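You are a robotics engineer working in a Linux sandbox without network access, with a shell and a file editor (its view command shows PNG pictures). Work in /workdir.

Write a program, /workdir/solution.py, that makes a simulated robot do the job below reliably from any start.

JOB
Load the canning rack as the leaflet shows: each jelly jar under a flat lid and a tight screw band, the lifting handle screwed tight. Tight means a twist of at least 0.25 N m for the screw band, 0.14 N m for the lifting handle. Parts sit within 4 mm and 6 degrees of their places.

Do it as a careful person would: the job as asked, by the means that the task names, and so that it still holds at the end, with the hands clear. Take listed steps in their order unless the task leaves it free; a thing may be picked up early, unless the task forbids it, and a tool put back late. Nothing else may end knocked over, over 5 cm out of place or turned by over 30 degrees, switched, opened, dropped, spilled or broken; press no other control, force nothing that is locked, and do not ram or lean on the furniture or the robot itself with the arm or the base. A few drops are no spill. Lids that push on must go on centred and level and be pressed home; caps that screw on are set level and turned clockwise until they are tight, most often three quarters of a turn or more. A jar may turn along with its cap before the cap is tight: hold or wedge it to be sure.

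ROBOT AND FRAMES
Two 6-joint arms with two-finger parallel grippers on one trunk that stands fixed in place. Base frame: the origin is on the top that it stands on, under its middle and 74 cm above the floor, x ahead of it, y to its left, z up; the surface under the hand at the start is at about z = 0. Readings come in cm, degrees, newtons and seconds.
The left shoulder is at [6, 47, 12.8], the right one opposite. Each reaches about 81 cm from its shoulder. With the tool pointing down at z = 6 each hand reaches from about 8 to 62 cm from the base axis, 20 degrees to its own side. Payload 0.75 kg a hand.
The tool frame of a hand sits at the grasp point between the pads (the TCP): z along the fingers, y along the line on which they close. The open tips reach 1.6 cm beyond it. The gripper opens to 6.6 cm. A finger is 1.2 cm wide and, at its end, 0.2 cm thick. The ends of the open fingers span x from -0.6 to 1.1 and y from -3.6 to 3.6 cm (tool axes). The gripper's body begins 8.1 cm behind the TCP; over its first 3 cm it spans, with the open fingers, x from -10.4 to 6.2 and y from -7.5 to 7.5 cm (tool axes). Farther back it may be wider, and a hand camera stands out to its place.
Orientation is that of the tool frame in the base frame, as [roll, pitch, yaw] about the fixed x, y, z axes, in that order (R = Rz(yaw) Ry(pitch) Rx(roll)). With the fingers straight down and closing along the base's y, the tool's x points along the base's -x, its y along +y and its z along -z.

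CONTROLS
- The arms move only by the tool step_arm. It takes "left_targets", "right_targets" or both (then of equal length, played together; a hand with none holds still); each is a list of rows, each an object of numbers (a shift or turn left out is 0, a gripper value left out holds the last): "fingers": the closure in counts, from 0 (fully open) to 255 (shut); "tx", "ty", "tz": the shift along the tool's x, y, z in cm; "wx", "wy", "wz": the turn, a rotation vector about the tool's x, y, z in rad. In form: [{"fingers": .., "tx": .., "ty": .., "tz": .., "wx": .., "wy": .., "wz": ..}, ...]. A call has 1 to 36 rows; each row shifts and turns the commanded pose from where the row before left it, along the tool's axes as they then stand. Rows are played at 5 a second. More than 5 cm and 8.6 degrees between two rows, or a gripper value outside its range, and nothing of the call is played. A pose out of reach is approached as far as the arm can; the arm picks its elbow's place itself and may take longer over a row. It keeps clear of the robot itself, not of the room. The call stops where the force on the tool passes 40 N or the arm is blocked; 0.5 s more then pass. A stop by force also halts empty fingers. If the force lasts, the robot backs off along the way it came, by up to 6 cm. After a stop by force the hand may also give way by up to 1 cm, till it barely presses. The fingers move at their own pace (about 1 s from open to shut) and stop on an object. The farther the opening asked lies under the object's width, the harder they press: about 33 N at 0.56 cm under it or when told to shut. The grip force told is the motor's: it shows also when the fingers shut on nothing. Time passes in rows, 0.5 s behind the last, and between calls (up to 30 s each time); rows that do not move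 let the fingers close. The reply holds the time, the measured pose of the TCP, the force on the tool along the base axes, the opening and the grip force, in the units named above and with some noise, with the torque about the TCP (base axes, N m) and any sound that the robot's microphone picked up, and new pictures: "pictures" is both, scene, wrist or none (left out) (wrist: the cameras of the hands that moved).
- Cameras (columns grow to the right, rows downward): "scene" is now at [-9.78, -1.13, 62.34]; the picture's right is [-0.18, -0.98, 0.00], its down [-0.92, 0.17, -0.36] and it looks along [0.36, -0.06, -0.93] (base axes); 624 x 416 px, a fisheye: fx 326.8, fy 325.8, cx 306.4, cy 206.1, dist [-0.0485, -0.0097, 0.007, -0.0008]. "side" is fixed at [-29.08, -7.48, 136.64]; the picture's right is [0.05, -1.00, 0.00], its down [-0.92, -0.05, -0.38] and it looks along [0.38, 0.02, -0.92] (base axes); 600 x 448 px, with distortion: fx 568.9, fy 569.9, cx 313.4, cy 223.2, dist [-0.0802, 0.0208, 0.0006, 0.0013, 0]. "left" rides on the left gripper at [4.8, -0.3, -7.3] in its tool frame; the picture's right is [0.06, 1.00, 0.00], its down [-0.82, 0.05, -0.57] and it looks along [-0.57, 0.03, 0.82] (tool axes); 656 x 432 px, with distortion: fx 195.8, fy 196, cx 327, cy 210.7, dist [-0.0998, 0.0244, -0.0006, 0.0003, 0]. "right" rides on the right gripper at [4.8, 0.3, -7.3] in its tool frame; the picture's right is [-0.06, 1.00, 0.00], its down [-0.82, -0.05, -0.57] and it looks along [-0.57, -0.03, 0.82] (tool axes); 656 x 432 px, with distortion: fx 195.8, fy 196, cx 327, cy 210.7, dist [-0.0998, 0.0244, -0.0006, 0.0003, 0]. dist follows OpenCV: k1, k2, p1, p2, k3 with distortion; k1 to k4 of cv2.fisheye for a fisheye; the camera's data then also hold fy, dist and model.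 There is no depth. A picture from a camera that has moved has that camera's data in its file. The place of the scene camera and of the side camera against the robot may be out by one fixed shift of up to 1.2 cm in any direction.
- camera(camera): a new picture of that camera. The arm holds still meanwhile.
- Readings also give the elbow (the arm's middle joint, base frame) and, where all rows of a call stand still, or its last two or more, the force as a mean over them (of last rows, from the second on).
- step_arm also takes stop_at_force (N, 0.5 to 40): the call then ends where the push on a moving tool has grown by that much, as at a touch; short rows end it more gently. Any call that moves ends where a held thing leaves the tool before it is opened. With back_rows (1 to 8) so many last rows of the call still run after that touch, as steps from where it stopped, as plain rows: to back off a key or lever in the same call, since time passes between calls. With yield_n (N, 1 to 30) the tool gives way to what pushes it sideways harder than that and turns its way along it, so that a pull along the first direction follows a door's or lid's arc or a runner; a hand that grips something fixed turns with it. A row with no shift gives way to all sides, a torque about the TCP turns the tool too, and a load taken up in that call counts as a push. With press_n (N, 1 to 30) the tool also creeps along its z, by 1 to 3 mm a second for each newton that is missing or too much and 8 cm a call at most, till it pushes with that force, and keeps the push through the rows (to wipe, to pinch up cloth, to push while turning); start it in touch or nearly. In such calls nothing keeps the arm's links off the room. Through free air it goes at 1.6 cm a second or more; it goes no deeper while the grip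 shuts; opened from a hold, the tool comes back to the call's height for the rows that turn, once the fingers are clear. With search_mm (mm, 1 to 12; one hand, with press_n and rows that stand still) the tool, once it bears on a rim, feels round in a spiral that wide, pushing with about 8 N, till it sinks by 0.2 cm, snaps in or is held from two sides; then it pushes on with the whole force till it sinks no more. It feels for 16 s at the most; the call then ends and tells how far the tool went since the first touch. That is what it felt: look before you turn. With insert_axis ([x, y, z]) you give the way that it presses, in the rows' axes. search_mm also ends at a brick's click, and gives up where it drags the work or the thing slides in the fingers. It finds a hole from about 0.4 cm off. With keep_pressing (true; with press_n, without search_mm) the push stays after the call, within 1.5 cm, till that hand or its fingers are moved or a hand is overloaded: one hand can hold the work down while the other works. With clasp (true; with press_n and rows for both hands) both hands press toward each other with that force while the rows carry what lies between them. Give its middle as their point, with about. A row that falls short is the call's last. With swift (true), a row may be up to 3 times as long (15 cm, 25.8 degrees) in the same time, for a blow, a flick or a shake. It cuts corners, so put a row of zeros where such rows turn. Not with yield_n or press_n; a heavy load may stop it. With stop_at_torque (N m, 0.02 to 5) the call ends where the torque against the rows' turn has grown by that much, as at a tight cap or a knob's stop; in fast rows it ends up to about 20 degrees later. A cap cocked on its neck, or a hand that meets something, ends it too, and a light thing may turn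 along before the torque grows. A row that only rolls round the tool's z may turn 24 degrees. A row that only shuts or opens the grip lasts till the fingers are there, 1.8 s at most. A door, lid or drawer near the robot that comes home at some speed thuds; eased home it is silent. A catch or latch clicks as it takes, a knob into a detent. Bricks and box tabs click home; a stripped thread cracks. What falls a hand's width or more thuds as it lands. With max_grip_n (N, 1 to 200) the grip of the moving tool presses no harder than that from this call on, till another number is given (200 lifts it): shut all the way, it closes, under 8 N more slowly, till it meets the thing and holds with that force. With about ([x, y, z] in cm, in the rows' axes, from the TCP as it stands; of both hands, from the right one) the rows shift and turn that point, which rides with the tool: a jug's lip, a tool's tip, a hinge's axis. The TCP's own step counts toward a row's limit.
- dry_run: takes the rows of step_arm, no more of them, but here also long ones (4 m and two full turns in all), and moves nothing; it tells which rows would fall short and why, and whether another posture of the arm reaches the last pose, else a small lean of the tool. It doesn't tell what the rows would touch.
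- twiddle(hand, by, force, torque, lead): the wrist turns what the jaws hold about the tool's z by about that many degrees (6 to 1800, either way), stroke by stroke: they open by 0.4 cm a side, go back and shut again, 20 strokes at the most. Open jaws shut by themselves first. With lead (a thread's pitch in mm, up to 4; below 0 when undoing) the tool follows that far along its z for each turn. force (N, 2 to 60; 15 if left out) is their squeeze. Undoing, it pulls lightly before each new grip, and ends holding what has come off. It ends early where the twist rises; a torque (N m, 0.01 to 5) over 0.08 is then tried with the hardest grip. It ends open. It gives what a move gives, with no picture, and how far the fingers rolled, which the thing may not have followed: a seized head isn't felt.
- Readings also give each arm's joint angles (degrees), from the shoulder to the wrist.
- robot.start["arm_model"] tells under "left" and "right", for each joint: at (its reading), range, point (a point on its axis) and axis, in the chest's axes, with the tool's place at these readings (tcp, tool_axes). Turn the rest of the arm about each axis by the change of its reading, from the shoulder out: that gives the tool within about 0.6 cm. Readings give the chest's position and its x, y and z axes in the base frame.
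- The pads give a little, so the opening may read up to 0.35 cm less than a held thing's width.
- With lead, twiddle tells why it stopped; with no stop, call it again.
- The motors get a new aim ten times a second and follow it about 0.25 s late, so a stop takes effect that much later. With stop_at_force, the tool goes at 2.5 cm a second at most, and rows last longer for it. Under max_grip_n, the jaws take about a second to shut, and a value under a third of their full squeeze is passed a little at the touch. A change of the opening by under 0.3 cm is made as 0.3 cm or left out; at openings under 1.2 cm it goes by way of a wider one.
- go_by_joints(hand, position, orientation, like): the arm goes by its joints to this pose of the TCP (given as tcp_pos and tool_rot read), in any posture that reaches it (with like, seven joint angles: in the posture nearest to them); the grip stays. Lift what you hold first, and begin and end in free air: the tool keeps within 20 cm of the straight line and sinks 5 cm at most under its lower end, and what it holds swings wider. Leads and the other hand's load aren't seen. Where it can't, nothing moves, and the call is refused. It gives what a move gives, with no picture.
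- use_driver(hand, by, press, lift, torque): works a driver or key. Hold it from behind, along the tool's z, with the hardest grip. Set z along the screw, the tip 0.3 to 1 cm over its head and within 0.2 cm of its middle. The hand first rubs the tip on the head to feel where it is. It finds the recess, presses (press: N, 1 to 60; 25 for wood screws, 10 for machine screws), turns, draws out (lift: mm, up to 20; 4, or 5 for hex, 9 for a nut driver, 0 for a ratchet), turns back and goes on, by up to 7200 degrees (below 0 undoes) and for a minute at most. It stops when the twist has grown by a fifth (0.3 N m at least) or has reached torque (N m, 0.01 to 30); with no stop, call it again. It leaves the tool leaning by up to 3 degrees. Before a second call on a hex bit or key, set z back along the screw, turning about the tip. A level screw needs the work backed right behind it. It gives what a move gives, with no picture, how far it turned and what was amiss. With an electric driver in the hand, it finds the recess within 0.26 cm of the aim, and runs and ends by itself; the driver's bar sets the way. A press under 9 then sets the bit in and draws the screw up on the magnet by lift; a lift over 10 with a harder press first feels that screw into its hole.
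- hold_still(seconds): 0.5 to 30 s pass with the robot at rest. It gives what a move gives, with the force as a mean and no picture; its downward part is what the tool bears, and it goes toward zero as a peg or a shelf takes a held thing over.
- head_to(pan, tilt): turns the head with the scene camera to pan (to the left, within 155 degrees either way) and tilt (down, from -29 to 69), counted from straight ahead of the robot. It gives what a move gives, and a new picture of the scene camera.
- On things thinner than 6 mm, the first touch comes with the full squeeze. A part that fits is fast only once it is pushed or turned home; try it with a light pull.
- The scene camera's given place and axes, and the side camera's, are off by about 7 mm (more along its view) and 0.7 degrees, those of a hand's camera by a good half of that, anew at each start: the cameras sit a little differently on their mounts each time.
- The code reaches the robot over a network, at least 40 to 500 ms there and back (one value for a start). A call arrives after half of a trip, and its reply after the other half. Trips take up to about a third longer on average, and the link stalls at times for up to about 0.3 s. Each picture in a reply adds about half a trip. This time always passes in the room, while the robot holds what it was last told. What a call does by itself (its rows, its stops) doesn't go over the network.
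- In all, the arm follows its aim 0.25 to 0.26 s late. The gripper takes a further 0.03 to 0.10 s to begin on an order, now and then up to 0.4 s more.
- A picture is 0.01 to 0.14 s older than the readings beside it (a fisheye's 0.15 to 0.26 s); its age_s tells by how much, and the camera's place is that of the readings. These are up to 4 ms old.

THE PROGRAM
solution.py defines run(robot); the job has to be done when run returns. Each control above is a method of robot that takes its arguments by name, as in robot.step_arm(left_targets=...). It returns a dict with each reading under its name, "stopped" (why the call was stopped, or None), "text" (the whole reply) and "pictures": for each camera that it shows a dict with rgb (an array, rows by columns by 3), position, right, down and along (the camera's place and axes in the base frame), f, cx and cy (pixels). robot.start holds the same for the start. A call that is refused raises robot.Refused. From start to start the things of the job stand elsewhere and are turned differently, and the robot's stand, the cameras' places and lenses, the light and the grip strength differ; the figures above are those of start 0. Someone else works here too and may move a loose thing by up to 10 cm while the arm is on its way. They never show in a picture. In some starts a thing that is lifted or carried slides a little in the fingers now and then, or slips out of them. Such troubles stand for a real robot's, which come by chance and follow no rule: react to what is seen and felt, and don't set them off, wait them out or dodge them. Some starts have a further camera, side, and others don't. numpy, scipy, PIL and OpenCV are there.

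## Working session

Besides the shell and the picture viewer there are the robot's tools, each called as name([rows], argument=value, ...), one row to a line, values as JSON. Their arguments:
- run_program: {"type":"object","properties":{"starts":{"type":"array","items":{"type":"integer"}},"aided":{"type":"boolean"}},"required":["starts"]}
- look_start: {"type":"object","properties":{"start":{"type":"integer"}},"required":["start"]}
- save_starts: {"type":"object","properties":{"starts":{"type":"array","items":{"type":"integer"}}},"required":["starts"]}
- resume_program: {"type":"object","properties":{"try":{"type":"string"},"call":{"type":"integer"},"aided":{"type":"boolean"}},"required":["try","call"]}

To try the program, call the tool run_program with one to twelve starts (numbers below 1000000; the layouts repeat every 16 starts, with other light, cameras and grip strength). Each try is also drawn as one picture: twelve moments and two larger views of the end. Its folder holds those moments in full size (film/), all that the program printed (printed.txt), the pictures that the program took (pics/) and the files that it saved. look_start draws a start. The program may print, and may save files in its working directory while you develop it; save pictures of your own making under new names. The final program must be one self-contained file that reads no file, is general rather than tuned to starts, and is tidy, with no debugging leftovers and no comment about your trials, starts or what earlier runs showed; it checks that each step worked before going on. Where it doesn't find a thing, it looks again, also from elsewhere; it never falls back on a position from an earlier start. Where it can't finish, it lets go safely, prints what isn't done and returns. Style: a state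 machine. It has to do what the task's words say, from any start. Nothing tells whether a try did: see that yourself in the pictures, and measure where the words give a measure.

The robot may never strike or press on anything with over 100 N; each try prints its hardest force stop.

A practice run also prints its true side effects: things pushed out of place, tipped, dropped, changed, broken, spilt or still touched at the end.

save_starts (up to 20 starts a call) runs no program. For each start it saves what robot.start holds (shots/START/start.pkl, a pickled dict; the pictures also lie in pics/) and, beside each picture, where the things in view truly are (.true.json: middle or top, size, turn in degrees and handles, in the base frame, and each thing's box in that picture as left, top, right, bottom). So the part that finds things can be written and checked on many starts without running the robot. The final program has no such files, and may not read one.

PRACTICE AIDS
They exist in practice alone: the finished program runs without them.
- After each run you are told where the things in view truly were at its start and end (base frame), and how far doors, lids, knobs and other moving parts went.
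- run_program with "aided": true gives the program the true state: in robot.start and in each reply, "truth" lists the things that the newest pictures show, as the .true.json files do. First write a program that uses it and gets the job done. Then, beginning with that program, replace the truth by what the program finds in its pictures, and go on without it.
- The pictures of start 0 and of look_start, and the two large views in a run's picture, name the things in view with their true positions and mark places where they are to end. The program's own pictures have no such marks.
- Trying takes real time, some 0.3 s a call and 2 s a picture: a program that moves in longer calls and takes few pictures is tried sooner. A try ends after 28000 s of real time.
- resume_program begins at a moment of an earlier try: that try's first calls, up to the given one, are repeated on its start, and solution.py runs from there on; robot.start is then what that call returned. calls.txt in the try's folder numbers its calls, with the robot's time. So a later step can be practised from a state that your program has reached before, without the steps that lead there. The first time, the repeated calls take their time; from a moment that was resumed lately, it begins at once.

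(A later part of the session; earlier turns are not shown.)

```bash
cd /workdir; cat src/c_vision.py
```

```text
# ---------------------------------------------------------------- finding the parts

def ramp(value, low, high):
    return np.clip((value - low) / (high - low), 0, 1)


class Colours:
    """How much each pixel of a picture looks like each material, judged against the green of the table."""

    def __init__(self, rgb):
        log = np.log(cv2.GaussianBlur(rgb, (0, 0), 0.7) + 4)
        tones = np.dstack([log[..., 1], log[..., 0] - log[..., 1], log[..., 2] - log[..., 1]])
        green = (tones[..., 1:].max(axis=2) < -0.03) & (tones[..., 1:].sum(axis=2) < -0.26) & (rgb[..., 1] > 50)
        light, red, blue = np.moveaxis(tones - np.median(tones[green] if green.any() else tones[0], axis=0), 2, 0)
        self.log = np.log(rgb + 25)
        grey = self.log.mean(axis=2, keepdims=True)
        self.sharp = 2 * (self.log - grey) + grey - cv2.GaussianBlur(grey, (0, 0), 1.8)[..., None]
        self.light, self.warmth = np.ascontiguousarray(light), red - blue
        self.purple = ramp(np.minimum(red, blue), 0.35, 0.55)
        self.gold = ramp(-blue - 0.9 * np.maximum(red, 0), 0.0, 0.12) * ramp(red, 0.04, 0.14) * ramp(light, -1.9, -1.5)
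        self.wood = ramp(red, 0.25, 0.35) * ramp(-blue, 0.05, 0.15) * (1 - self.gold)
        self.black = ramp(-light, 0.8, 1.4) * (1 - self.purple)
        self.metal = ramp(blue + 0.5 * red, 0.07, 0.14) * ramp(-red, -0.35, -0.25) * (1 - self.black)
        self.paper = self.metal * ramp(light, 0.0, 0.15)
        self.table = 1 - np.max([self.purple, self.gold, self.wood, self.black, self.metal], axis=0)
        self.of = {JAR: ramp(red, 0.1, 0.18) * ramp(blue, 0.06, 0.13) * ramp(-light, 0.2, 0.5), BAND: self.gold,
                   LID: 1 - self.purple - self.gold - self.wood, HANDLE: self.black}

    @cached_property
    def plain(self):
        """Where no small dark spot, like a hole of the rack, is near."""
        grey = cv2.GaussianBlur(self.log[..., 1], (0, 0), 1.6)
        xx, xy, yy = (cv2.Sobel(grey, -1, *order, scale=1 / 4) for order in ((2, 0), (1, 1), (0, 2)))
        return 1 - cv2.dilate(ramp(xx + yy - np.hypot(xx - yy, 2 * xy), 0.03, 0.06), np.ones((9, 9)))

    @cached_property
    def slopes(self):
        smooth = cv2.GaussianBlur(self.sharp, (0, 0), 0.8)
        return [cv2.Sobel(smooth, -1, *order, scale=1 / 8) for order in ((1, 0), (0, 1))]


def ring_mean(plan, image, inner, outer):
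    """The mean of an image over a ring round each point of a plan; what is unseen counts a little against it."""
    reach = int(outer / plan.step)
    radius = np.hypot(*np.mgrid[-reach:reach + 1, -reach:reach + 1]) * plan.step
    ring = ((radius >= inner) & (radius <= outer)).astype(np.float32)
    seen = plan.seen.astype(np.float32)
    total, weight = (cv2.filter2D(layer, -1, ring / ring.sum(), borderType=cv2.BORDER_CONSTANT)
                     for layer in (plan.draw(image) * seen, seen))
    return total / np.maximum(weight, 0.65)


def summits(plan, score, least):
    """The places of a plan where score is highest for some way round, the best first."""
    score = cv2.GaussianBlur(score, (0, 0), 1.0)
    found = []
    tops = np.argwhere((score == ndimage.maximum_filter(score, 9)) & (score > least))
    for index in sorted(tops, key=lambda index: -score[tuple(index)]):
        if all(gap(plan.point(index), other) > 4 for other, _ in found):
            found.append((plan.point(index), float(score[tuple(index)])))
    return found


def find_rack(view):
    """The middle of the rack in a view of the whole table, or None."""
    plan, colours = Plan(view, np.array([32, 0, PLATE_Z]), np.array([36, 50]), 0.4), view.colours
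    inside = ring_mean(plan, 1 - colours.table - colours.wood, 0, PLATE_R)
    around = ring_mean(plan, colours.table, PLATE_R + 0.6, PLATE_R + 2.2)
    found = summits(plan, inside * around * np.all(np.abs(plan.xy - [32, 0]) < [20, 33], axis=2), 0.3)
    return at_height(found[0][0], 0) if found else None


def find_scenery(view, rack):
    """Upright cylinders (x, y, radius, top) over the lid board and the leaning leaflet."""
    plan = Plan(view, np.array([35, 0, 0.0]), np.array([45, 66]), 0.5)
    wood = ndimage.binary_opening(ring_mean(plan, view.colours.wood, 0, 1.0) > 0.4, iterations=2)
    columns = [(*point, 1.5, BOARD_Z) for point in plan.xy[::3, ::3][wood[::3, ::3]]]
    white = (plan.draw(view.colours.paper) > 0.5) & (np.linalg.norm(plan.xy - rack[:2], axis=2) > PLATE_R + 0.5)
    paper = cv2.morphologyEx(white.astype(np.uint8), cv2.MORPH_CLOSE, np.ones((5, 5), np.uint8))
    paper = ndimage.binary_fill_holes(np.pad(paper, ((0, 1), (0, 0)), constant_values=1))[:-1]
    paper = cv2.morphologyEx(paper.astype(np.uint8), cv2.MORPH_OPEN, np.ones((15, 15), np.uint8))
    foot = np.array([plan.xy[line.argmax(), k] for k, line in enumerate(paper.T) if line.any()]).reshape(-1, 2)
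    foot = foot[(foot[:, 0] > 25) & (foot[:, 0] < 64) & (np.abs(foot[:, 1]) < 55)]
    if len(foot) > 30:
        slope = np.median((foot[20:, 0] - foot[:-20, 0]) / (foot[20:, 1] - foot[:-20, 1]))
        offset = np.median(foot[:, 0] - slope * foot[:, 1])
        margin = np.abs(plan.xy[..., 0] - slope * plan.xy[..., 1] - offset - 1.5) < 1.5
        runs, _ = ndimage.label(ndimage.binary_closing((white & margin).any(axis=0), iterations=2))
        along = plan.xy[0, runs == np.argmax(np.bincount(runs, runs > 0)), 1]
        for y in np.linspace(along[0], along[-1], len(along) // 4 + 2):
            columns += [(offset + slope * y + back, y - slope * back, 1.8, top) for back, top in LEAFLET_SLOPE]
    return columns


def handle_score(view, knob, axes):
    """For each axis, how well a rod and a flange stand out from the table behind a knob."""
    along = np.r_[-3.0, -2.2, 0.3, 0.6, np.arange(1.2, 8.3, 0.5)][:, None]
    width = np.where(along < 1, 1.1, 0.35)
    points = knob + axes[:, None] * (along - KNOB_Z)
    aside = unit(np.cross(axes, knob - view.p))[:, None]
    log = view.colours.log
    left, right = (view.sample(log, view.project(points + side * aside * (width + 1.1))) for side in (-1, 1))
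    middle = np.array([view.sample(log, view.project(points + side * aside * width)) for side in np.linspace(-1, 1, 5)])
    contrast = np.minimum(*(np.linalg.norm(middle - beside, axis=3) for beside in (left, right))).max(axis=0)
    uv, colours = view.project(points), view.colours
    other = view.sample(colours.purple + colours.gold + colours.wood + colours.black, uv)
    fits = ramp(contrast - 0.3 * np.linalg.norm(left - right, axis=2), 0.06, 0.25) * (1 - np.minimum(other, 1)) * view.sees(uv)
    return fits[:, 2:].mean(axis=1) - 0.25 * fits[:, :2].mean(axis=1)


def find_handle(view, centre, half):
    """Likely poses of the handle, lying or standing, each with a score."""
    found = []
    for z, axes in ((HANDLE.radius, np.array([towards(a) for a in np.arange(0, 360, 2) * DEG])),
                    (KNOB_Z, unit(np.array([[x, y, 1] for x in (-0.03, 0, 0.03) for y in (-0.03, 0, 0.03)])))):
        plan = Plan(view, at_height(centre, z), half, 0.25)
        dark = ring_mean(plan, view.colours.black, 0, 1.35) - ring_mean(plan, view.colours.black, 2.0, 2.8)
        for knob, darkness in summits(plan, dark, 0.3)[:12]:
            scores = handle_score(view, knob, axes)
            axis = UP if z == KNOB_Z else axes[np.argmax(scores)]
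            found.append((Thing(HANDLE, knob - KNOB_Z * axis, axis), float(scores.max() * np.sqrt(darkness))))
    return [(thing, score) for thing, score in found if score > 0.25]


def find_things(view, centre, half):
    """What might be parts on the table round centre, roughly placed."""
    colours, found = view.colours, find_handle(view, centre, half)
    for kind, image, heights, top, inner, outer, least in ((JAR, colours.purple, [0], JELLY_Z, 0, 2.1, 0.1),
                                                           (BAND, colours.gold, [0], 1.2, 2.05, 2.8, 0.3),
                                                           (LID, colours.metal, LID_RESTS, 0.3, 0, 2.35, 0.2)):
        for z in heights:
            plan = Plan(view, at_height(centre, z + top), half, 0.25)
            beside = colours.metal + colours.black + colours.purple if kind is LID else image
            score = ring_mean(plan, image, inner, outer) - ring_mean(plan, beside, outer + 0.5, outer + 1.3)
            if kind is BAND:
                score -= 0.5 * ring_mean(plan, image, 0, 1.0)
            if kind is LID:
                wood = ring_mean(plan, colours.wood, 2.6, 4.5)
                score += (wood if z else 0.1 - wood) * 0.3 - 0.15 - ring_mean(plan, colours.purple, 0, 4)
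            found += [(Thing(kind, at_height(point, z)), value) for point, value in summits(plan, score, least)]
    plan = Plan(view, at_height(centre, JAR.radius), half, 0.25)
    tipped = ring_mean(plan, colours.of[JAR], 0, 2.4) - 2 * ring_mean(plan, colours.of[JAR], 4.8, 5.6)
    found += [(Thing(JAR, at_height(point, 0)), 0.2 * value) for point, value in summits(plan, tipped, 0.2)]
    for thing, score in found:
        thing.score = score
    return [thing for thing, _ in found if np.all(thing.middle[:2] > TABLE_LOW) and np.all(thing.middle[:2] < TABLE_HIGH)]


def distinct(things):
    """The clearest of parts that are found in the same place."""
    kept = []
    for thing in sorted(things, key=lambda thing: -thing.score):
        if all(gap(thing.middle, other.middle) > 3.5 for other in kept):
            kept.append(thing)
    return kept


# ---------------------------------------------------------------- measuring a part

def contour(thing, eye):
    """Points on the edges that a part shows to an eye, and the directions of those edges."""
    frame = turn_onto(UP, thing.axis)
    eye = frame.T @ (eye - thing.p)
    solids, arcs = TIPPED_JAR if thing.kind is JAR and lean(thing.axis) > 50 * DEG else PROFILES[thing.kind]
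    distance, facing_eye = np.hypot(*eye[:2]), heading_of(eye)
    points, directions = [], []

    def circle(radius, z, side=0):
        angles = np.arange(0, 2 * np.pi, 0.28 / radius)
        angles = angles[side * (distance * np.cos(angles - facing_eye) - radius) >= 0]
        points.extend(radius * towards(a) + z * UP for a in angles)
        directions.extend(towards(a + np.pi / 2) for a in angles)

    for radius, low, high in solids:
        circle(radius, low, 1 if eye[2] > low else -1)
        circle(radius, high, -1 if eye[2] > high else 1)
        for side in (-1, 1) if distance > radius else ():
            edge = radius * towards(facing_eye + side * np.arccos(radius / distance))
            heights = np.arange(low + 0.2, high, min(0.3 * np.linalg.norm(eye - [0, 0, high]) / distance, 2))
            points.extend(edge + z * UP for z in heights)
            directions.extend(UP for _ in heights)
    for arc in arcs:
        circle(*arc)
    points, directions = np.array(points), np.array(directions)
    if len(solids) > 1:
        rays = points[:, None] + unit(eye - points)[:, None] * np.outer([1, -1], np.geomspace(0.1, 12, 30)).reshape(-1, 1)
        off_axis, z = np.hypot(rays[..., 0], rays[..., 1]), rays[..., 2]
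        shown = ~np.any([(off_axis < radius - 0.02) & (z > low) & (z < high) for radius, low, high in solids], axis=(0, 2))
        points, directions = points[shown], directions[shown]
    return thing.p + points @ frame.T, directions @ frame.T


class Outline:
    """The edges of a part as a view should show them."""

    def __init__(self, view, thing):
        self.view, (self.points, directions) = view, contour(thing, view.p)
        self.uv, self.shown = view.project(self.points), view.in_sight(self.points)
        self.normals = unit(view.project(self.points + 0.01 * directions) - self.uv) @ np.array([[0, 1], [-1, 0]])

    def support(self, uv):
        """How clearly the picture has edges that run the same way at these pixels."""
        view, nx, ny = self.view, self.normals[:, :1], self.normals[:, 1:]
        dx, dy = (view.sample(slope, uv) for slope in view.colours.slopes)
        excess = np.linalg.norm(dx * nx + dy * ny, axis=2) - 1.5 * np.linalg.norm(dx * ny - dy * nx, axis=2)
        return np.tanh(np.maximum(excess, 0) / 0.025) * view.sees(uv) * self.shown

    def closeness(self):
        """For each point, how exactly it lies on an edge."""
        offset = strongest_edges(self.view, self.view.colours.sharp, self.uv, self.normals, 3, signed=False)[0]
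        return self.support(self.uv[None] + self.normals * offset[:, None])[0] * np.exp(-(offset / 1.0) ** 2)

    def pull(self, reach):
        """A function that tells how far the points, once moved, lie from the edges within reach."""
        offset, strength = strongest_edges(self.view, self.view.colours.sharp, self.uv, self.normals, reach, signed=False)
        weight = np.tanh(strength / 0.025) * self.shown
        return lambda move: weight * (((self.view.project(move(self.points)) - self.uv) * self.normals).sum(axis=1) - offset)


def fit_outline(views, thing, freedoms):
    """Moves a part till its edges lie on those of the pictures, and scores how many of them do.

    Each freedom is a shift, a turn about the part's middle, and the amounts of it to try first.
    """
    shifts, turns = (np.array([freedom[k] for freedom in freedoms], float) for k in (0, 1))

    def mover(x):
        return lambda points: points + x @ shifts + (points - thing.middle) @ (from_vector(x @ turns) - np.eye(3)).T

    def posed(x):
        return Thing(thing.kind, mover(x)(thing.p), from_vector(x @ turns) @ thing.axis)

    trials, merits = np.stack(np.meshgrid(*(freedom[2] for freedom in freedoms)), -1).reshape(-1, 1, len(freedoms)), 0
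    for outline in (Outline(view, thing) for view in views):
        points = outline.points + trials @ shifts + np.cross(trials @ turns, outline.points - thing.middle)
        merits = merits + outline.support(outline.view.project(points)).sum(axis=1)
    thing = posed(trials[np.argmax(merits), 0])
    for reach in (3, 2, 1.5):
        pulls = [Outline(view, thing).pull(reach) for view in views]
        thing = posed(least_squares(lambda x: np.concatenate([x] + [pull(mover(x)) for pull in pulls]),
                                    np.zeros(len(freedoms)), loss="cauchy", f_scale=0.6).x)
    outlines, aside = [Outline(view, thing) for view in views], np.array([-1.0, 0.0, 1.0])[:, None, None]
    near = sum(outline.support(outline.uv + outline.normals * aside).max(axis=0).sum() for outline in outlines)
    shown = np.concatenate([outline.shown for outline in outlines])
    thing.score, thing.looks = near / max(shown.sum(), 0.6 * len(shown)), len(views)
    return thing


def rings_on(thing, rings):
    """Points on rings (radius, height) round the axis of a part."""
    return thing.p + np.concatenate([radius * CIRCLE + z * UP for radius, z in rings]) @ turn_onto(UP, thing.axis).T


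def mean_at(points, views, image_of):
    """The mean of an image of each view's colours over those of some points that the view shows."""
    shown = [view.sample(image_of(view.colours), view.project(points))[view.in_sight(points)] for view in views]
    return np.concatenate(shown).sum() / max(sum(map(len, shown)), 6)


def colour_share(views, thing):
    return mean_at(rings_on(thing, COLOURED[thing.kind]), views, lambda colours: colours.of[thing.kind])


def confirmed(view, thing):
    """The fitted part if enough of its edges are there and, for a lid or a band, its colour; else None."""
    coloured = thing.kind in (JAR, HANDLE) or colour_share([view], thing) > LEAST_COLOUR[thing.kind]
    return thing if thing.score > 0.6 and coloured else None


def shifted(view, thing, spread, free_height=False):
    """A part moved on its level, or also along the line of sight, onto the edges of a picture."""
    none, steps = np.zeros(3), np.arange(-spread, spread + 0.01, 0.1)
    freedoms = [([1, 0, 0], none, steps), ([0, 1, 0], none, steps)]
    if free_height:
        ray = view.p - thing.p - thing.axis * thing.kind.height
        freedoms.append((ray / ray[2], none, [-0.6, -0.3, 0, 0.3, 0.6]))
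    return fit_outline([view], thing, freedoms)


def measure(view, thing, spread=1.0, free_height=False):
    """A part on the table or in the rack, placed exactly by its edges; None if it isn't there."""
    return confirmed(view, shifted(view, thing, spread, free_height))


def locate(view, thing):
    """Measures a loose part; a lid is taken to rest at the height that suits its size and the wood round it."""
    def suits(lid):
        wood = view.sample(view.colours.wood, view.project(lid.p + (LID.radius + 0.5) * CIRCLE))
        return lid.score + 0.15 * ((wood.mean() > 0.12) == (lid.p[2] > 0))

    if thing.kind is not LID:
        return measure(view, thing, spread=2.0)
    ray = thing.p - view.p
    lids = (measure(view, Thing(LID, thing.p + ray * (z - thing.p[2]) / ray[2]), spread=2.0) for z in LID_RESTS)
    return max(filter(None, lids), key=suits, default=None)


def measure_held(view, load, p, R):
    """A part in the fingers of a hand at pose (p, R), in the tool frame; as it was unless it clearly slid."""
    none, steps = np.zeros(3), np.arange(-0.8, 0.81, 0.1)
    freedoms = [(R[:, 0], none, steps), (R[:, 1] / 5, none, [0])]
    if load.kind is not LID:
        freedoms += [(R[:, 2], none, steps[::2]), (none, R[:, 1] / 5, steps[::2]), (none, R[:, 0] / 50, [0])]
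    found = confirmed(view, fit_outline([view], load.carried(p, R), freedoms))
    if found is None:
        return load
    found = found.relative(p, R)
    tilted = load.kind is HANDLE or load.kind is JAR and found.axis @ load.axis < np.cos(3 * DEG)
    axis = unit(found.axis * [1, 0, 1]) if tilted else load.axis
    shift = found.p + found.axis * load.kind.height - load.p - axis * load.kind.height
    return Thing(load.kind, load.p + shift * [1, 0, 1] * ((np.abs(shift) > 0.17) | tilted), axis)


# ---------------------------------------------------------------- a part that lies anyhow

def directions(count):
    """Directions spread evenly over the sphere, from straight up to straight down."""
    z, turn = np.linspace(1, -1, count), np.arange(count) * np.pi * (3 - np.sqrt(5))
    return np.c_[np.sqrt(1 - z * z) * np.cos(turn), np.sqrt(1 - z * z) * np.sin(turn), z]


def gather(views, kind, points, tangents):
    """What several views show at points in space: edges along each of the tangents, and the colour of a kind."""
    edges, colour, count = np.zeros((len(tangents), *points.shape[:2]), np.float32), 0, 0
    for view in views:
        dx, dy = view.colours.slopes
        xx, xy, yy = (cv2.GaussianBlur((a * b).sum(axis=2), (0, 0), 1.0) for a, b in ((dx, dx), (dx, dy), (dy, dy)))
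        uv, shown = view.project(points), view.in_sight(points)
        even, odd = view.sample(xx - yy, uv), view.sample(2 * xy, uv)
        turn, strength = np.arctan2(odd, even) / 2, np.tanh(np.hypot(even, odd) ** 0.5 / 0.03) * shown
        across = np.stack([np.cos(turn), np.sin(turn)], -1)
        normals = np.stack([((view.project(points + step) - uv) * across).sum(axis=2) for step in 0.01 * np.eye(3)], -1)
        slant = np.tensordot(tangents.astype(np.float32), unit(normals + 1e-9).astype(np.float32), (1, 2))
        edges += strength * np.maximum(1 - slant * slant * 6, 0)
        image = view.colours.of[kind] * (view.colours.plain if kind is LID else 1)
        colour, count = colour + view.sample(image, uv) * shown, count + shown
    count = count.astype(np.float32)
    return (edges + 0.3) / (count + 1), (colour + 0.5) / (count + 1)


def rough_poses(views, kind, centre):
    """The poses round centre in which the edges and the colour of a kind suit the views best."""
    step, margin = 0.3, int(np.hypot(kind.radius, kind.height / 2) / 0.3) + 2
    size, tangents = np.array([50, 50, 36]), directions(120)[:60]
    origin = at_height(centre, 0) - step * np.array([25, 25, 0])
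    index = np.stack(np.meshgrid(*(np.arange(-margin * (k < 2), size[k] + margin) for k in range(3)), indexing="ij"), -1)
    edges, colour = gather(views, kind, (origin + step * index).reshape(len(index), -1, 3), tangents)
    layers = np.pad(np.r_[edges, [colour]].reshape(-1, *index.shape[:3]), ((0, 0), (0, 0), (0, 0), (margin, 0)))
    best, best_axis = np.zeros(size), np.zeros((*size, 3))

    def summed(points, numbers):
        corners = np.round(points / step).astype(int) + margin
        return sum(layers[n, i:i + size[0], j:j + size[1], k:k + size[2]] for n, (i, j, k) in zip(numbers, corners)) / len(corners)

    for axis in directions(400)[:200 if kind is LID else 400]:
        thing = posed_at(kind, np.zeros(3), axis)
        points, ways = (values[::2] for values in contour(thing, 20 * UP))
        rings = rings_on(thing, COLOURED[kind])[::2]
        score = summed(points, np.abs(ways @ tangents.T).argmax(axis=1)) * (0.3 + summed(rings, [-1] * len(rings)))
        score[..., :max(int(-outline_of(thing)[:, 2].min() / step - 1.5), 0)] = 0
        best_axis[score > best], best = axis, np.maximum(best, score)
    tops = []
    for top in sorted(np.argwhere(best == ndimage.maximum_filter(best, 5)), key=lambda top: -best[tuple(top)])[:40]:
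        if sum(np.linalg.norm(top - other) * step < 3 for other in tops) < 2:
            tops.append(top)
    return [posed_at(kind, origin + step * top, best_axis[tuple(top)]) for top in tops[:8]]


def shows_underside(views, lid):
    """Whether a lid shows its underside, which is evenly lit, and cream within a rim of metal."""
    disc, rim = (mean_at(rings_on(lid, [(radius, 0.3)]), views, lambda colours: colours.warmth) for radius in (1.75, 2.3))
    points = rings_on(lid, [(radius, 0.3) for radius in (0.5, 1.1, 1.7)])
    lights = [view.sample(view.colours.light, view.project(points))[view.in_sight(points)] for view in views]
    return disc - rim - 0.6 * np.median([light.std() for light in lights if len(light) > 15] or [1]) > -0.023


def merit(views, thing):
    """How well a fitted part explains the views; this also tells its two ends apart."""
    outlines = [Outline(view, thing) for view in views]
    closeness = sum(outline.closeness().sum() for outline in outlines) / max(sum(outline.shown.sum() for outline in outlines), 1)
    hole = mean_at(rings_on(thing, [(1.7, 1.45)]), views, lambda colours: colours.gold) if thing.kind is BAND else 0
    return closeness + 0.3 * (thing.score + colour_share(views, thing) - hole)


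def find_anyhow(views, kind, centre, leniency):
    """The parts of a kind that several views show near centre, however they lie."""
    fits, none = [], np.zeros(3)
    for guess in rough_poses(views, kind, centre):
        ways = turn_onto(UP, guess.axis).T
        freedoms = [(way, none, [-0.2, 0, 0.2]) for way in ways] + [(none, way / 3, [-0.3, 0, 0.3]) for way in ways[:2]]
        fits += [fit_outline(views, thing, freedoms) for thing in [guess] + [guess.flipped()] * (kind is not LID)]
    found = []
    for thing in sorted(fits, key=lambda thing: -merit(views, thing)):
        plain = kind is not LID or mean_at(rings_on(thing, COLOURED[LID]), views, lambda colours: colours.plain) > 0.75
        clear = thing.score > LEAST_EDGES[kind] - leniency and colour_share(views, thing) > LEAST_COLOUR[kind] and plain
        if clear and all(np.linalg.norm(thing.middle - other.middle) > 3 for other in found):
            found.append(thing.flipped() if kind is LID and shows_underside(views, thing) else thing)
    return found
```

```bash
cd /workdir; cat src/d_arm.py
```

```text
# ---------------------------------------------------------------- one arm

class Trouble(Exception):
    """A step did not work out; it may be tried again."""


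class Arm:
    """Moves one hand to true poses, making up for the play of its joints."""

    def __init__(self, robot, side, calibration):
        start = robot.start
        self.robot, self.side = robot, side
        self.sign = 1 if side == "left" else -1
        self.shoulder = np.array(start["chest position"]) + start["arm_model"][side]["point"][1]
        self.read(start)
        self.aim = self.q.copy()
        self.play, self.bias, self.sag = JOINT_PLAY.copy(), np.zeros(6), np.zeros(6)
        self.goal, self.load, self.width = self.q, None, 0.0
        view = View(start["pictures"][side])
        p, R = forward(self.q)
        self.model = ArmModel(calibration, int(side == "right"), self.shoulder,
                              R.T @ (view.p - self.shoulder - p), R.T @ view.R)

    def read(self, reply):
        R = Rotation.from_euler("xyz", reply[self.side + "_tool_rot"], degrees=True).as_matrix()
        self.q = inverse(reply[self.side + "_tcp_pos"] - self.shoulder, R)
        self.opening = reply[self.side + "_opening"]
        self.twist = reply[self.side + "_moment"][2]

    @property
    def p(self):
        return self.model.tool(self.q)[0]

    @property
    def R(self):
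        return self.model.tool(self.q)[1]

    @property
    def heading(self):
        return heading_of(-self.R[:, 0])

    def bearing(self, p):
        return heading_of(p - self.shoulder)

    def polar(self, bearing, radius, z):
        return at_height(self.shoulder + radius * towards(bearing), z)

    def reaches(self, p, R):
        q = self.model.joints(p, R)
        return bool(np.all(q > JOINT_LOW) and np.all(q < JOINT_HIGH))

    def eased(self, p, R):
        """The orientation R, leant outwards as far as it takes to reach p."""
        across = towards(self.bearing(p) - np.pi / 2)
        for angle in np.arange(0, 30) * DEG:
            leant = from_vector(across * angle) @ R
            if self.model.joints(p, leant)[2] > JOINT_LOW[2]:
                return leant
        return R

    def send(self, rows, **options):
        try:
            reply = self.robot.step_arm(**{self.side + "_targets": rows}, **options)
        except self.robot.Refused as refusal:
            raise Trouble(f"the {self.side} arm refused a move: {refusal}")
        self.read(reply)
        if reply["stopped"] or any("out of reach" in key for key in reply):
            self.aim = self.q.copy()
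            raise Trouble(f"the {self.side} hand was stopped: {reply['stopped'] or 'out of reach'}")
        return reply

    def command(self, aims, rest=0, **options):
        """Plays joint aims, in as many rows as the limits ask for."""
        steps = [self.aim]
        for aim in aims:
            (p0, R0), (p1, R1) = forward(steps[-1]), forward(aim)
            turn = max(angle_between(R0, R1), abs(aim[5] - steps[-1][5]))
            most = 23 * DEG if np.array_equal(aim[:5], steps[-1][:5]) else 8.2 * DEG
            parts = np.ceil(max(np.linalg.norm(p1 - p0) / 4.5, turn / most, 1))
            steps.extend(np.linspace(steps[-1], aim, int(parts) + 1)[1:])
        steps += steps[-1:] * rest
        for first in range(0, len(steps) - 1, 36):
            poses = [forward(step) for step in steps[first:first + 37]]
            rows = [np.r_[R0.T @ (p1 - p0), to_vector(R0.T @ R1)] for (p0, R0), (p1, R1) in zip(poses, poses[1:])]
            rows = [dict(zip(("tx", "ty", "tz", "wx", "wy", "wz"), row.round(6).tolist())) for row in rows]
            reply = self.send(rows, **options)
            self.aim = steps[first + len(rows)]
        return reply

    def follow(self, path, rest=0, free=True):
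        """Follows joint angles, each aim leading its joint by the play; in free air it learns that play."""
        before, q, aim, way, aims = self.q, self.q, self.aim, np.zeros(6), []
        for target in path:
            moves = np.abs(target - q) > 0.05 * DEG
            way = np.where(moves, np.sign(target - q), way)
            q = np.where(moves, target, q)
            aim = np.where(moves, q + self.bias + way * self.play, aim)
            aims.append(aim)
        self.goal = q
        reply = self.command(aims, rest)
        if free:
            stuck = (self.q - before) / (q - before + 1e-9) < 0.3
            short = 0.7 * (q - self.q) * np.abs(way) + 0.15 * JOINT_PLAY * way * stuck
            play = np.clip(self.play + short * way / 2, 0.6 * JOINT_PLAY, 2 * JOINT_PLAY)
            self.bias, self.play = self.bias + short - way * (play - self.play), play
            self.sag = self.sag + 0.15 * (self.bias - self.sag) * np.abs(way)
        return reply

    def line(self, p, R, step, start=None):
        """Joint angles along a straight line of the tool."""
        p0, R0 = self.model.tool(self.q if start is None else start)
        turn = to_vector(R @ R0.T)
        count = int(np.ceil(max(np.linalg.norm(p - p0) / step, np.linalg.norm(turn) / (5 * DEG), 1)))
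        return [self.model.joints(p0 + t * (p - p0), from_vector(t * turn) @ R0)
                for t in np.arange(1, count + 1) / count]

    def arc(self, p, R, start=None):
        """Joint angles along a curve round the shoulder, the wrist turning evenly."""
        q0, q1 = self.q if start is None else start, self.model.joints(p, R)
        p0, R0 = self.model.tool(q0)
        ends = np.array([[self.bearing(end), gap(end, self.shoulder), end[2]] for end in (p0, p)])
        swing, roll = ends[1, 0] - ends[0, 0], q1[5] - q0[5]
        rest = to_vector((rot_z(swing) @ R0 @ rot_z(roll)).T @ R)
        turn = max(abs(swing - roll), abs(roll) / 1.5) + np.linalg.norm(rest)
        count = int(np.ceil(max(np.linalg.norm(p - p0) / 3.0, turn / (7.5 * DEG), 1)))
        path = []
        for t in np.arange(1, count + 1) / count:
            on_way = self.polar(*(ends[0] + t * (ends[1] - ends[0])))
            turned = rot_z(t * swing) @ R0 @ rot_z(t * roll) @ from_vector(t * rest)
            path.append(self.model.joints(on_way, self.eased(on_way, turned)))
        return path

    def swing(self, p, R, start=None):
        """Joint angles of a way on which all joints turn evenly."""
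        q0, q1 = self.q if start is None else start, self.model.joints(p, R)
        return list(np.linspace(q0, q1, int(np.max(np.abs(q1 - q0)) / (4 * DEG)) + 2)[1:])

    def move(self, p, R, step=1.5):
        self.follow(self.line(p, R, step))

    def trimmed(self, p, R, slack):
        """Joint angles for a pose; large joints within slack stay, and the wrist makes up for them."""
        q = self.model.joints(p, R)
        q[:3] = np.where(np.abs(q - self.q)[:3] < np.array(slack) * DEG, self.q[:3], q[:3])
        tcp, axes = self.model.tool(q)
        wrist = tcp - HAND * axes[:, 2]
        along = unit(p - wrist)
        return self.model.joints(wrist + HAND * along, turn_onto(R[:, 2], along) @ R)

    def settle(self, p, R, across=0.07, along=0.25):
        """Corrects the pose till the tool is within these distances of it, across and along the fingers."""
        for _ in range(8):
            miss = R.T @ (p - self.p)
            if np.hypot(*miss[:2]) < across and abs(miss[2]) < along and angle_between(R, self.R) < 1.2 * DEG:
                return
            self.follow([self.trimmed(p, R, (0.25, along, 0.25))], rest=1)
        if np.linalg.norm(p - self.p) > 0.8:
            raise Trouble(f"the {self.side} hand does not get to {np.round(p, 1)}")

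    def creep(self, p, R, way, step):
        """Goes along way to p a short step at a time, till it meets something; tells how much is left."""
        learnt, stalls, left = (self.bias, self.play, self.sag), 0, (p - self.p) @ way
        while left > 0.12 and stalls < 3:
            asked = left / np.ceil(left / step)
            self.follow([self.trimmed(p - (left - asked) * way, R, (0.2, 0, 0.12))], rest=1)
            left, gain = (p - self.p) @ way, left - (p - self.p) @ way
            learnt, stalls = ((self.bias, self.play, self.sag), 0) if gain > 0.4 * asked else (learnt, stalls + 1)
        self.bias, self.play, self.sag = learnt
        return left

    def screw(self, axis, roll, force):
        """Rolls the wrist to an angle over an upright axis, pressing down by the springs of shoulder and elbow."""
        q = self.model.joints(at_height(axis, self.p[2]), facing(self.heading))
        levers = gap(axis, self.shoulder) - np.array([0, UPPER_ARM * np.sin(q[1] + UPPER_BEND)])
        aim = (q + self.bias)[:5]
        aim[1:3] += force * levers / JOINT_SPRING + [self.play[1], 0]
        self.command([np.r_[aim, self.aim[5]], np.r_[aim, roll]], rest=1)

    def roll_to(self, angle):
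        self.command([np.r_[self.aim[:5], angle]], rest=1)

    def relax(self):
        """Aims each joint at the middle of its play, so that it neither pushes nor drifts."""
        self.command([self.q + (self.bias + 2 * self.sag) / 3])

    def set_fingers(self, opening, **options):
        counts = float(np.clip(255 * (1 - opening / FULL_OPENING), 0, 255))
        self.send([{"fingers": counts}, {"fingers": counts}], **options)

    def close_on(self, kind, width):
        self.relax()
        self.set_fingers(0, max_grip_n=kind.squeeze)
        self.width = width
        if abs(self.opening - width) > 0.35:
            raise Trouble(f"the fingers did not get the {kind.name}")

    def release(self, opening=FULL_OPENING):
        self.relax()
        self.load = None
        self.set_fingers(opening, max_grip_n=200)

    def still_holds(self):
        return abs(self.opening - self.width) < min(0.45, 0.75 * self.width)

    def look(self):
        """A picture of the hand camera in its true pose, the fingers marked as blind."""
        reply = self.send([{"tz": 0.0}], pictures="wrist")
        view = View(reply["pictures"].get(self.side) or self.robot.camera(camera=self.side)["pictures"][self.side])
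        view.p, view.R = self.model.camera(self.q)
        p, R = self.model.mount()
        for solid in finger_solids(self.opening):
            corners = np.clip(view.pixels((solid - p) @ R), -3000, 3000).astype(np.int32)
            cv2.fillConvexPoly(view.blind, cv2.convexHull(corners), 1.0)
        return view

    def check_rack(self, view):
        """Learns from the holes of the rack in a fresh view; tells whether they were seen."""
        calibration = self.model.calibration
        sighting = sight_rack(view, calibration.rack, calibration.rack_turn)
        good = sighting is not None and self.model.add_rack(self.q, sighting)
        view.p, view.R = self.model.camera(self.q)
        return good
```

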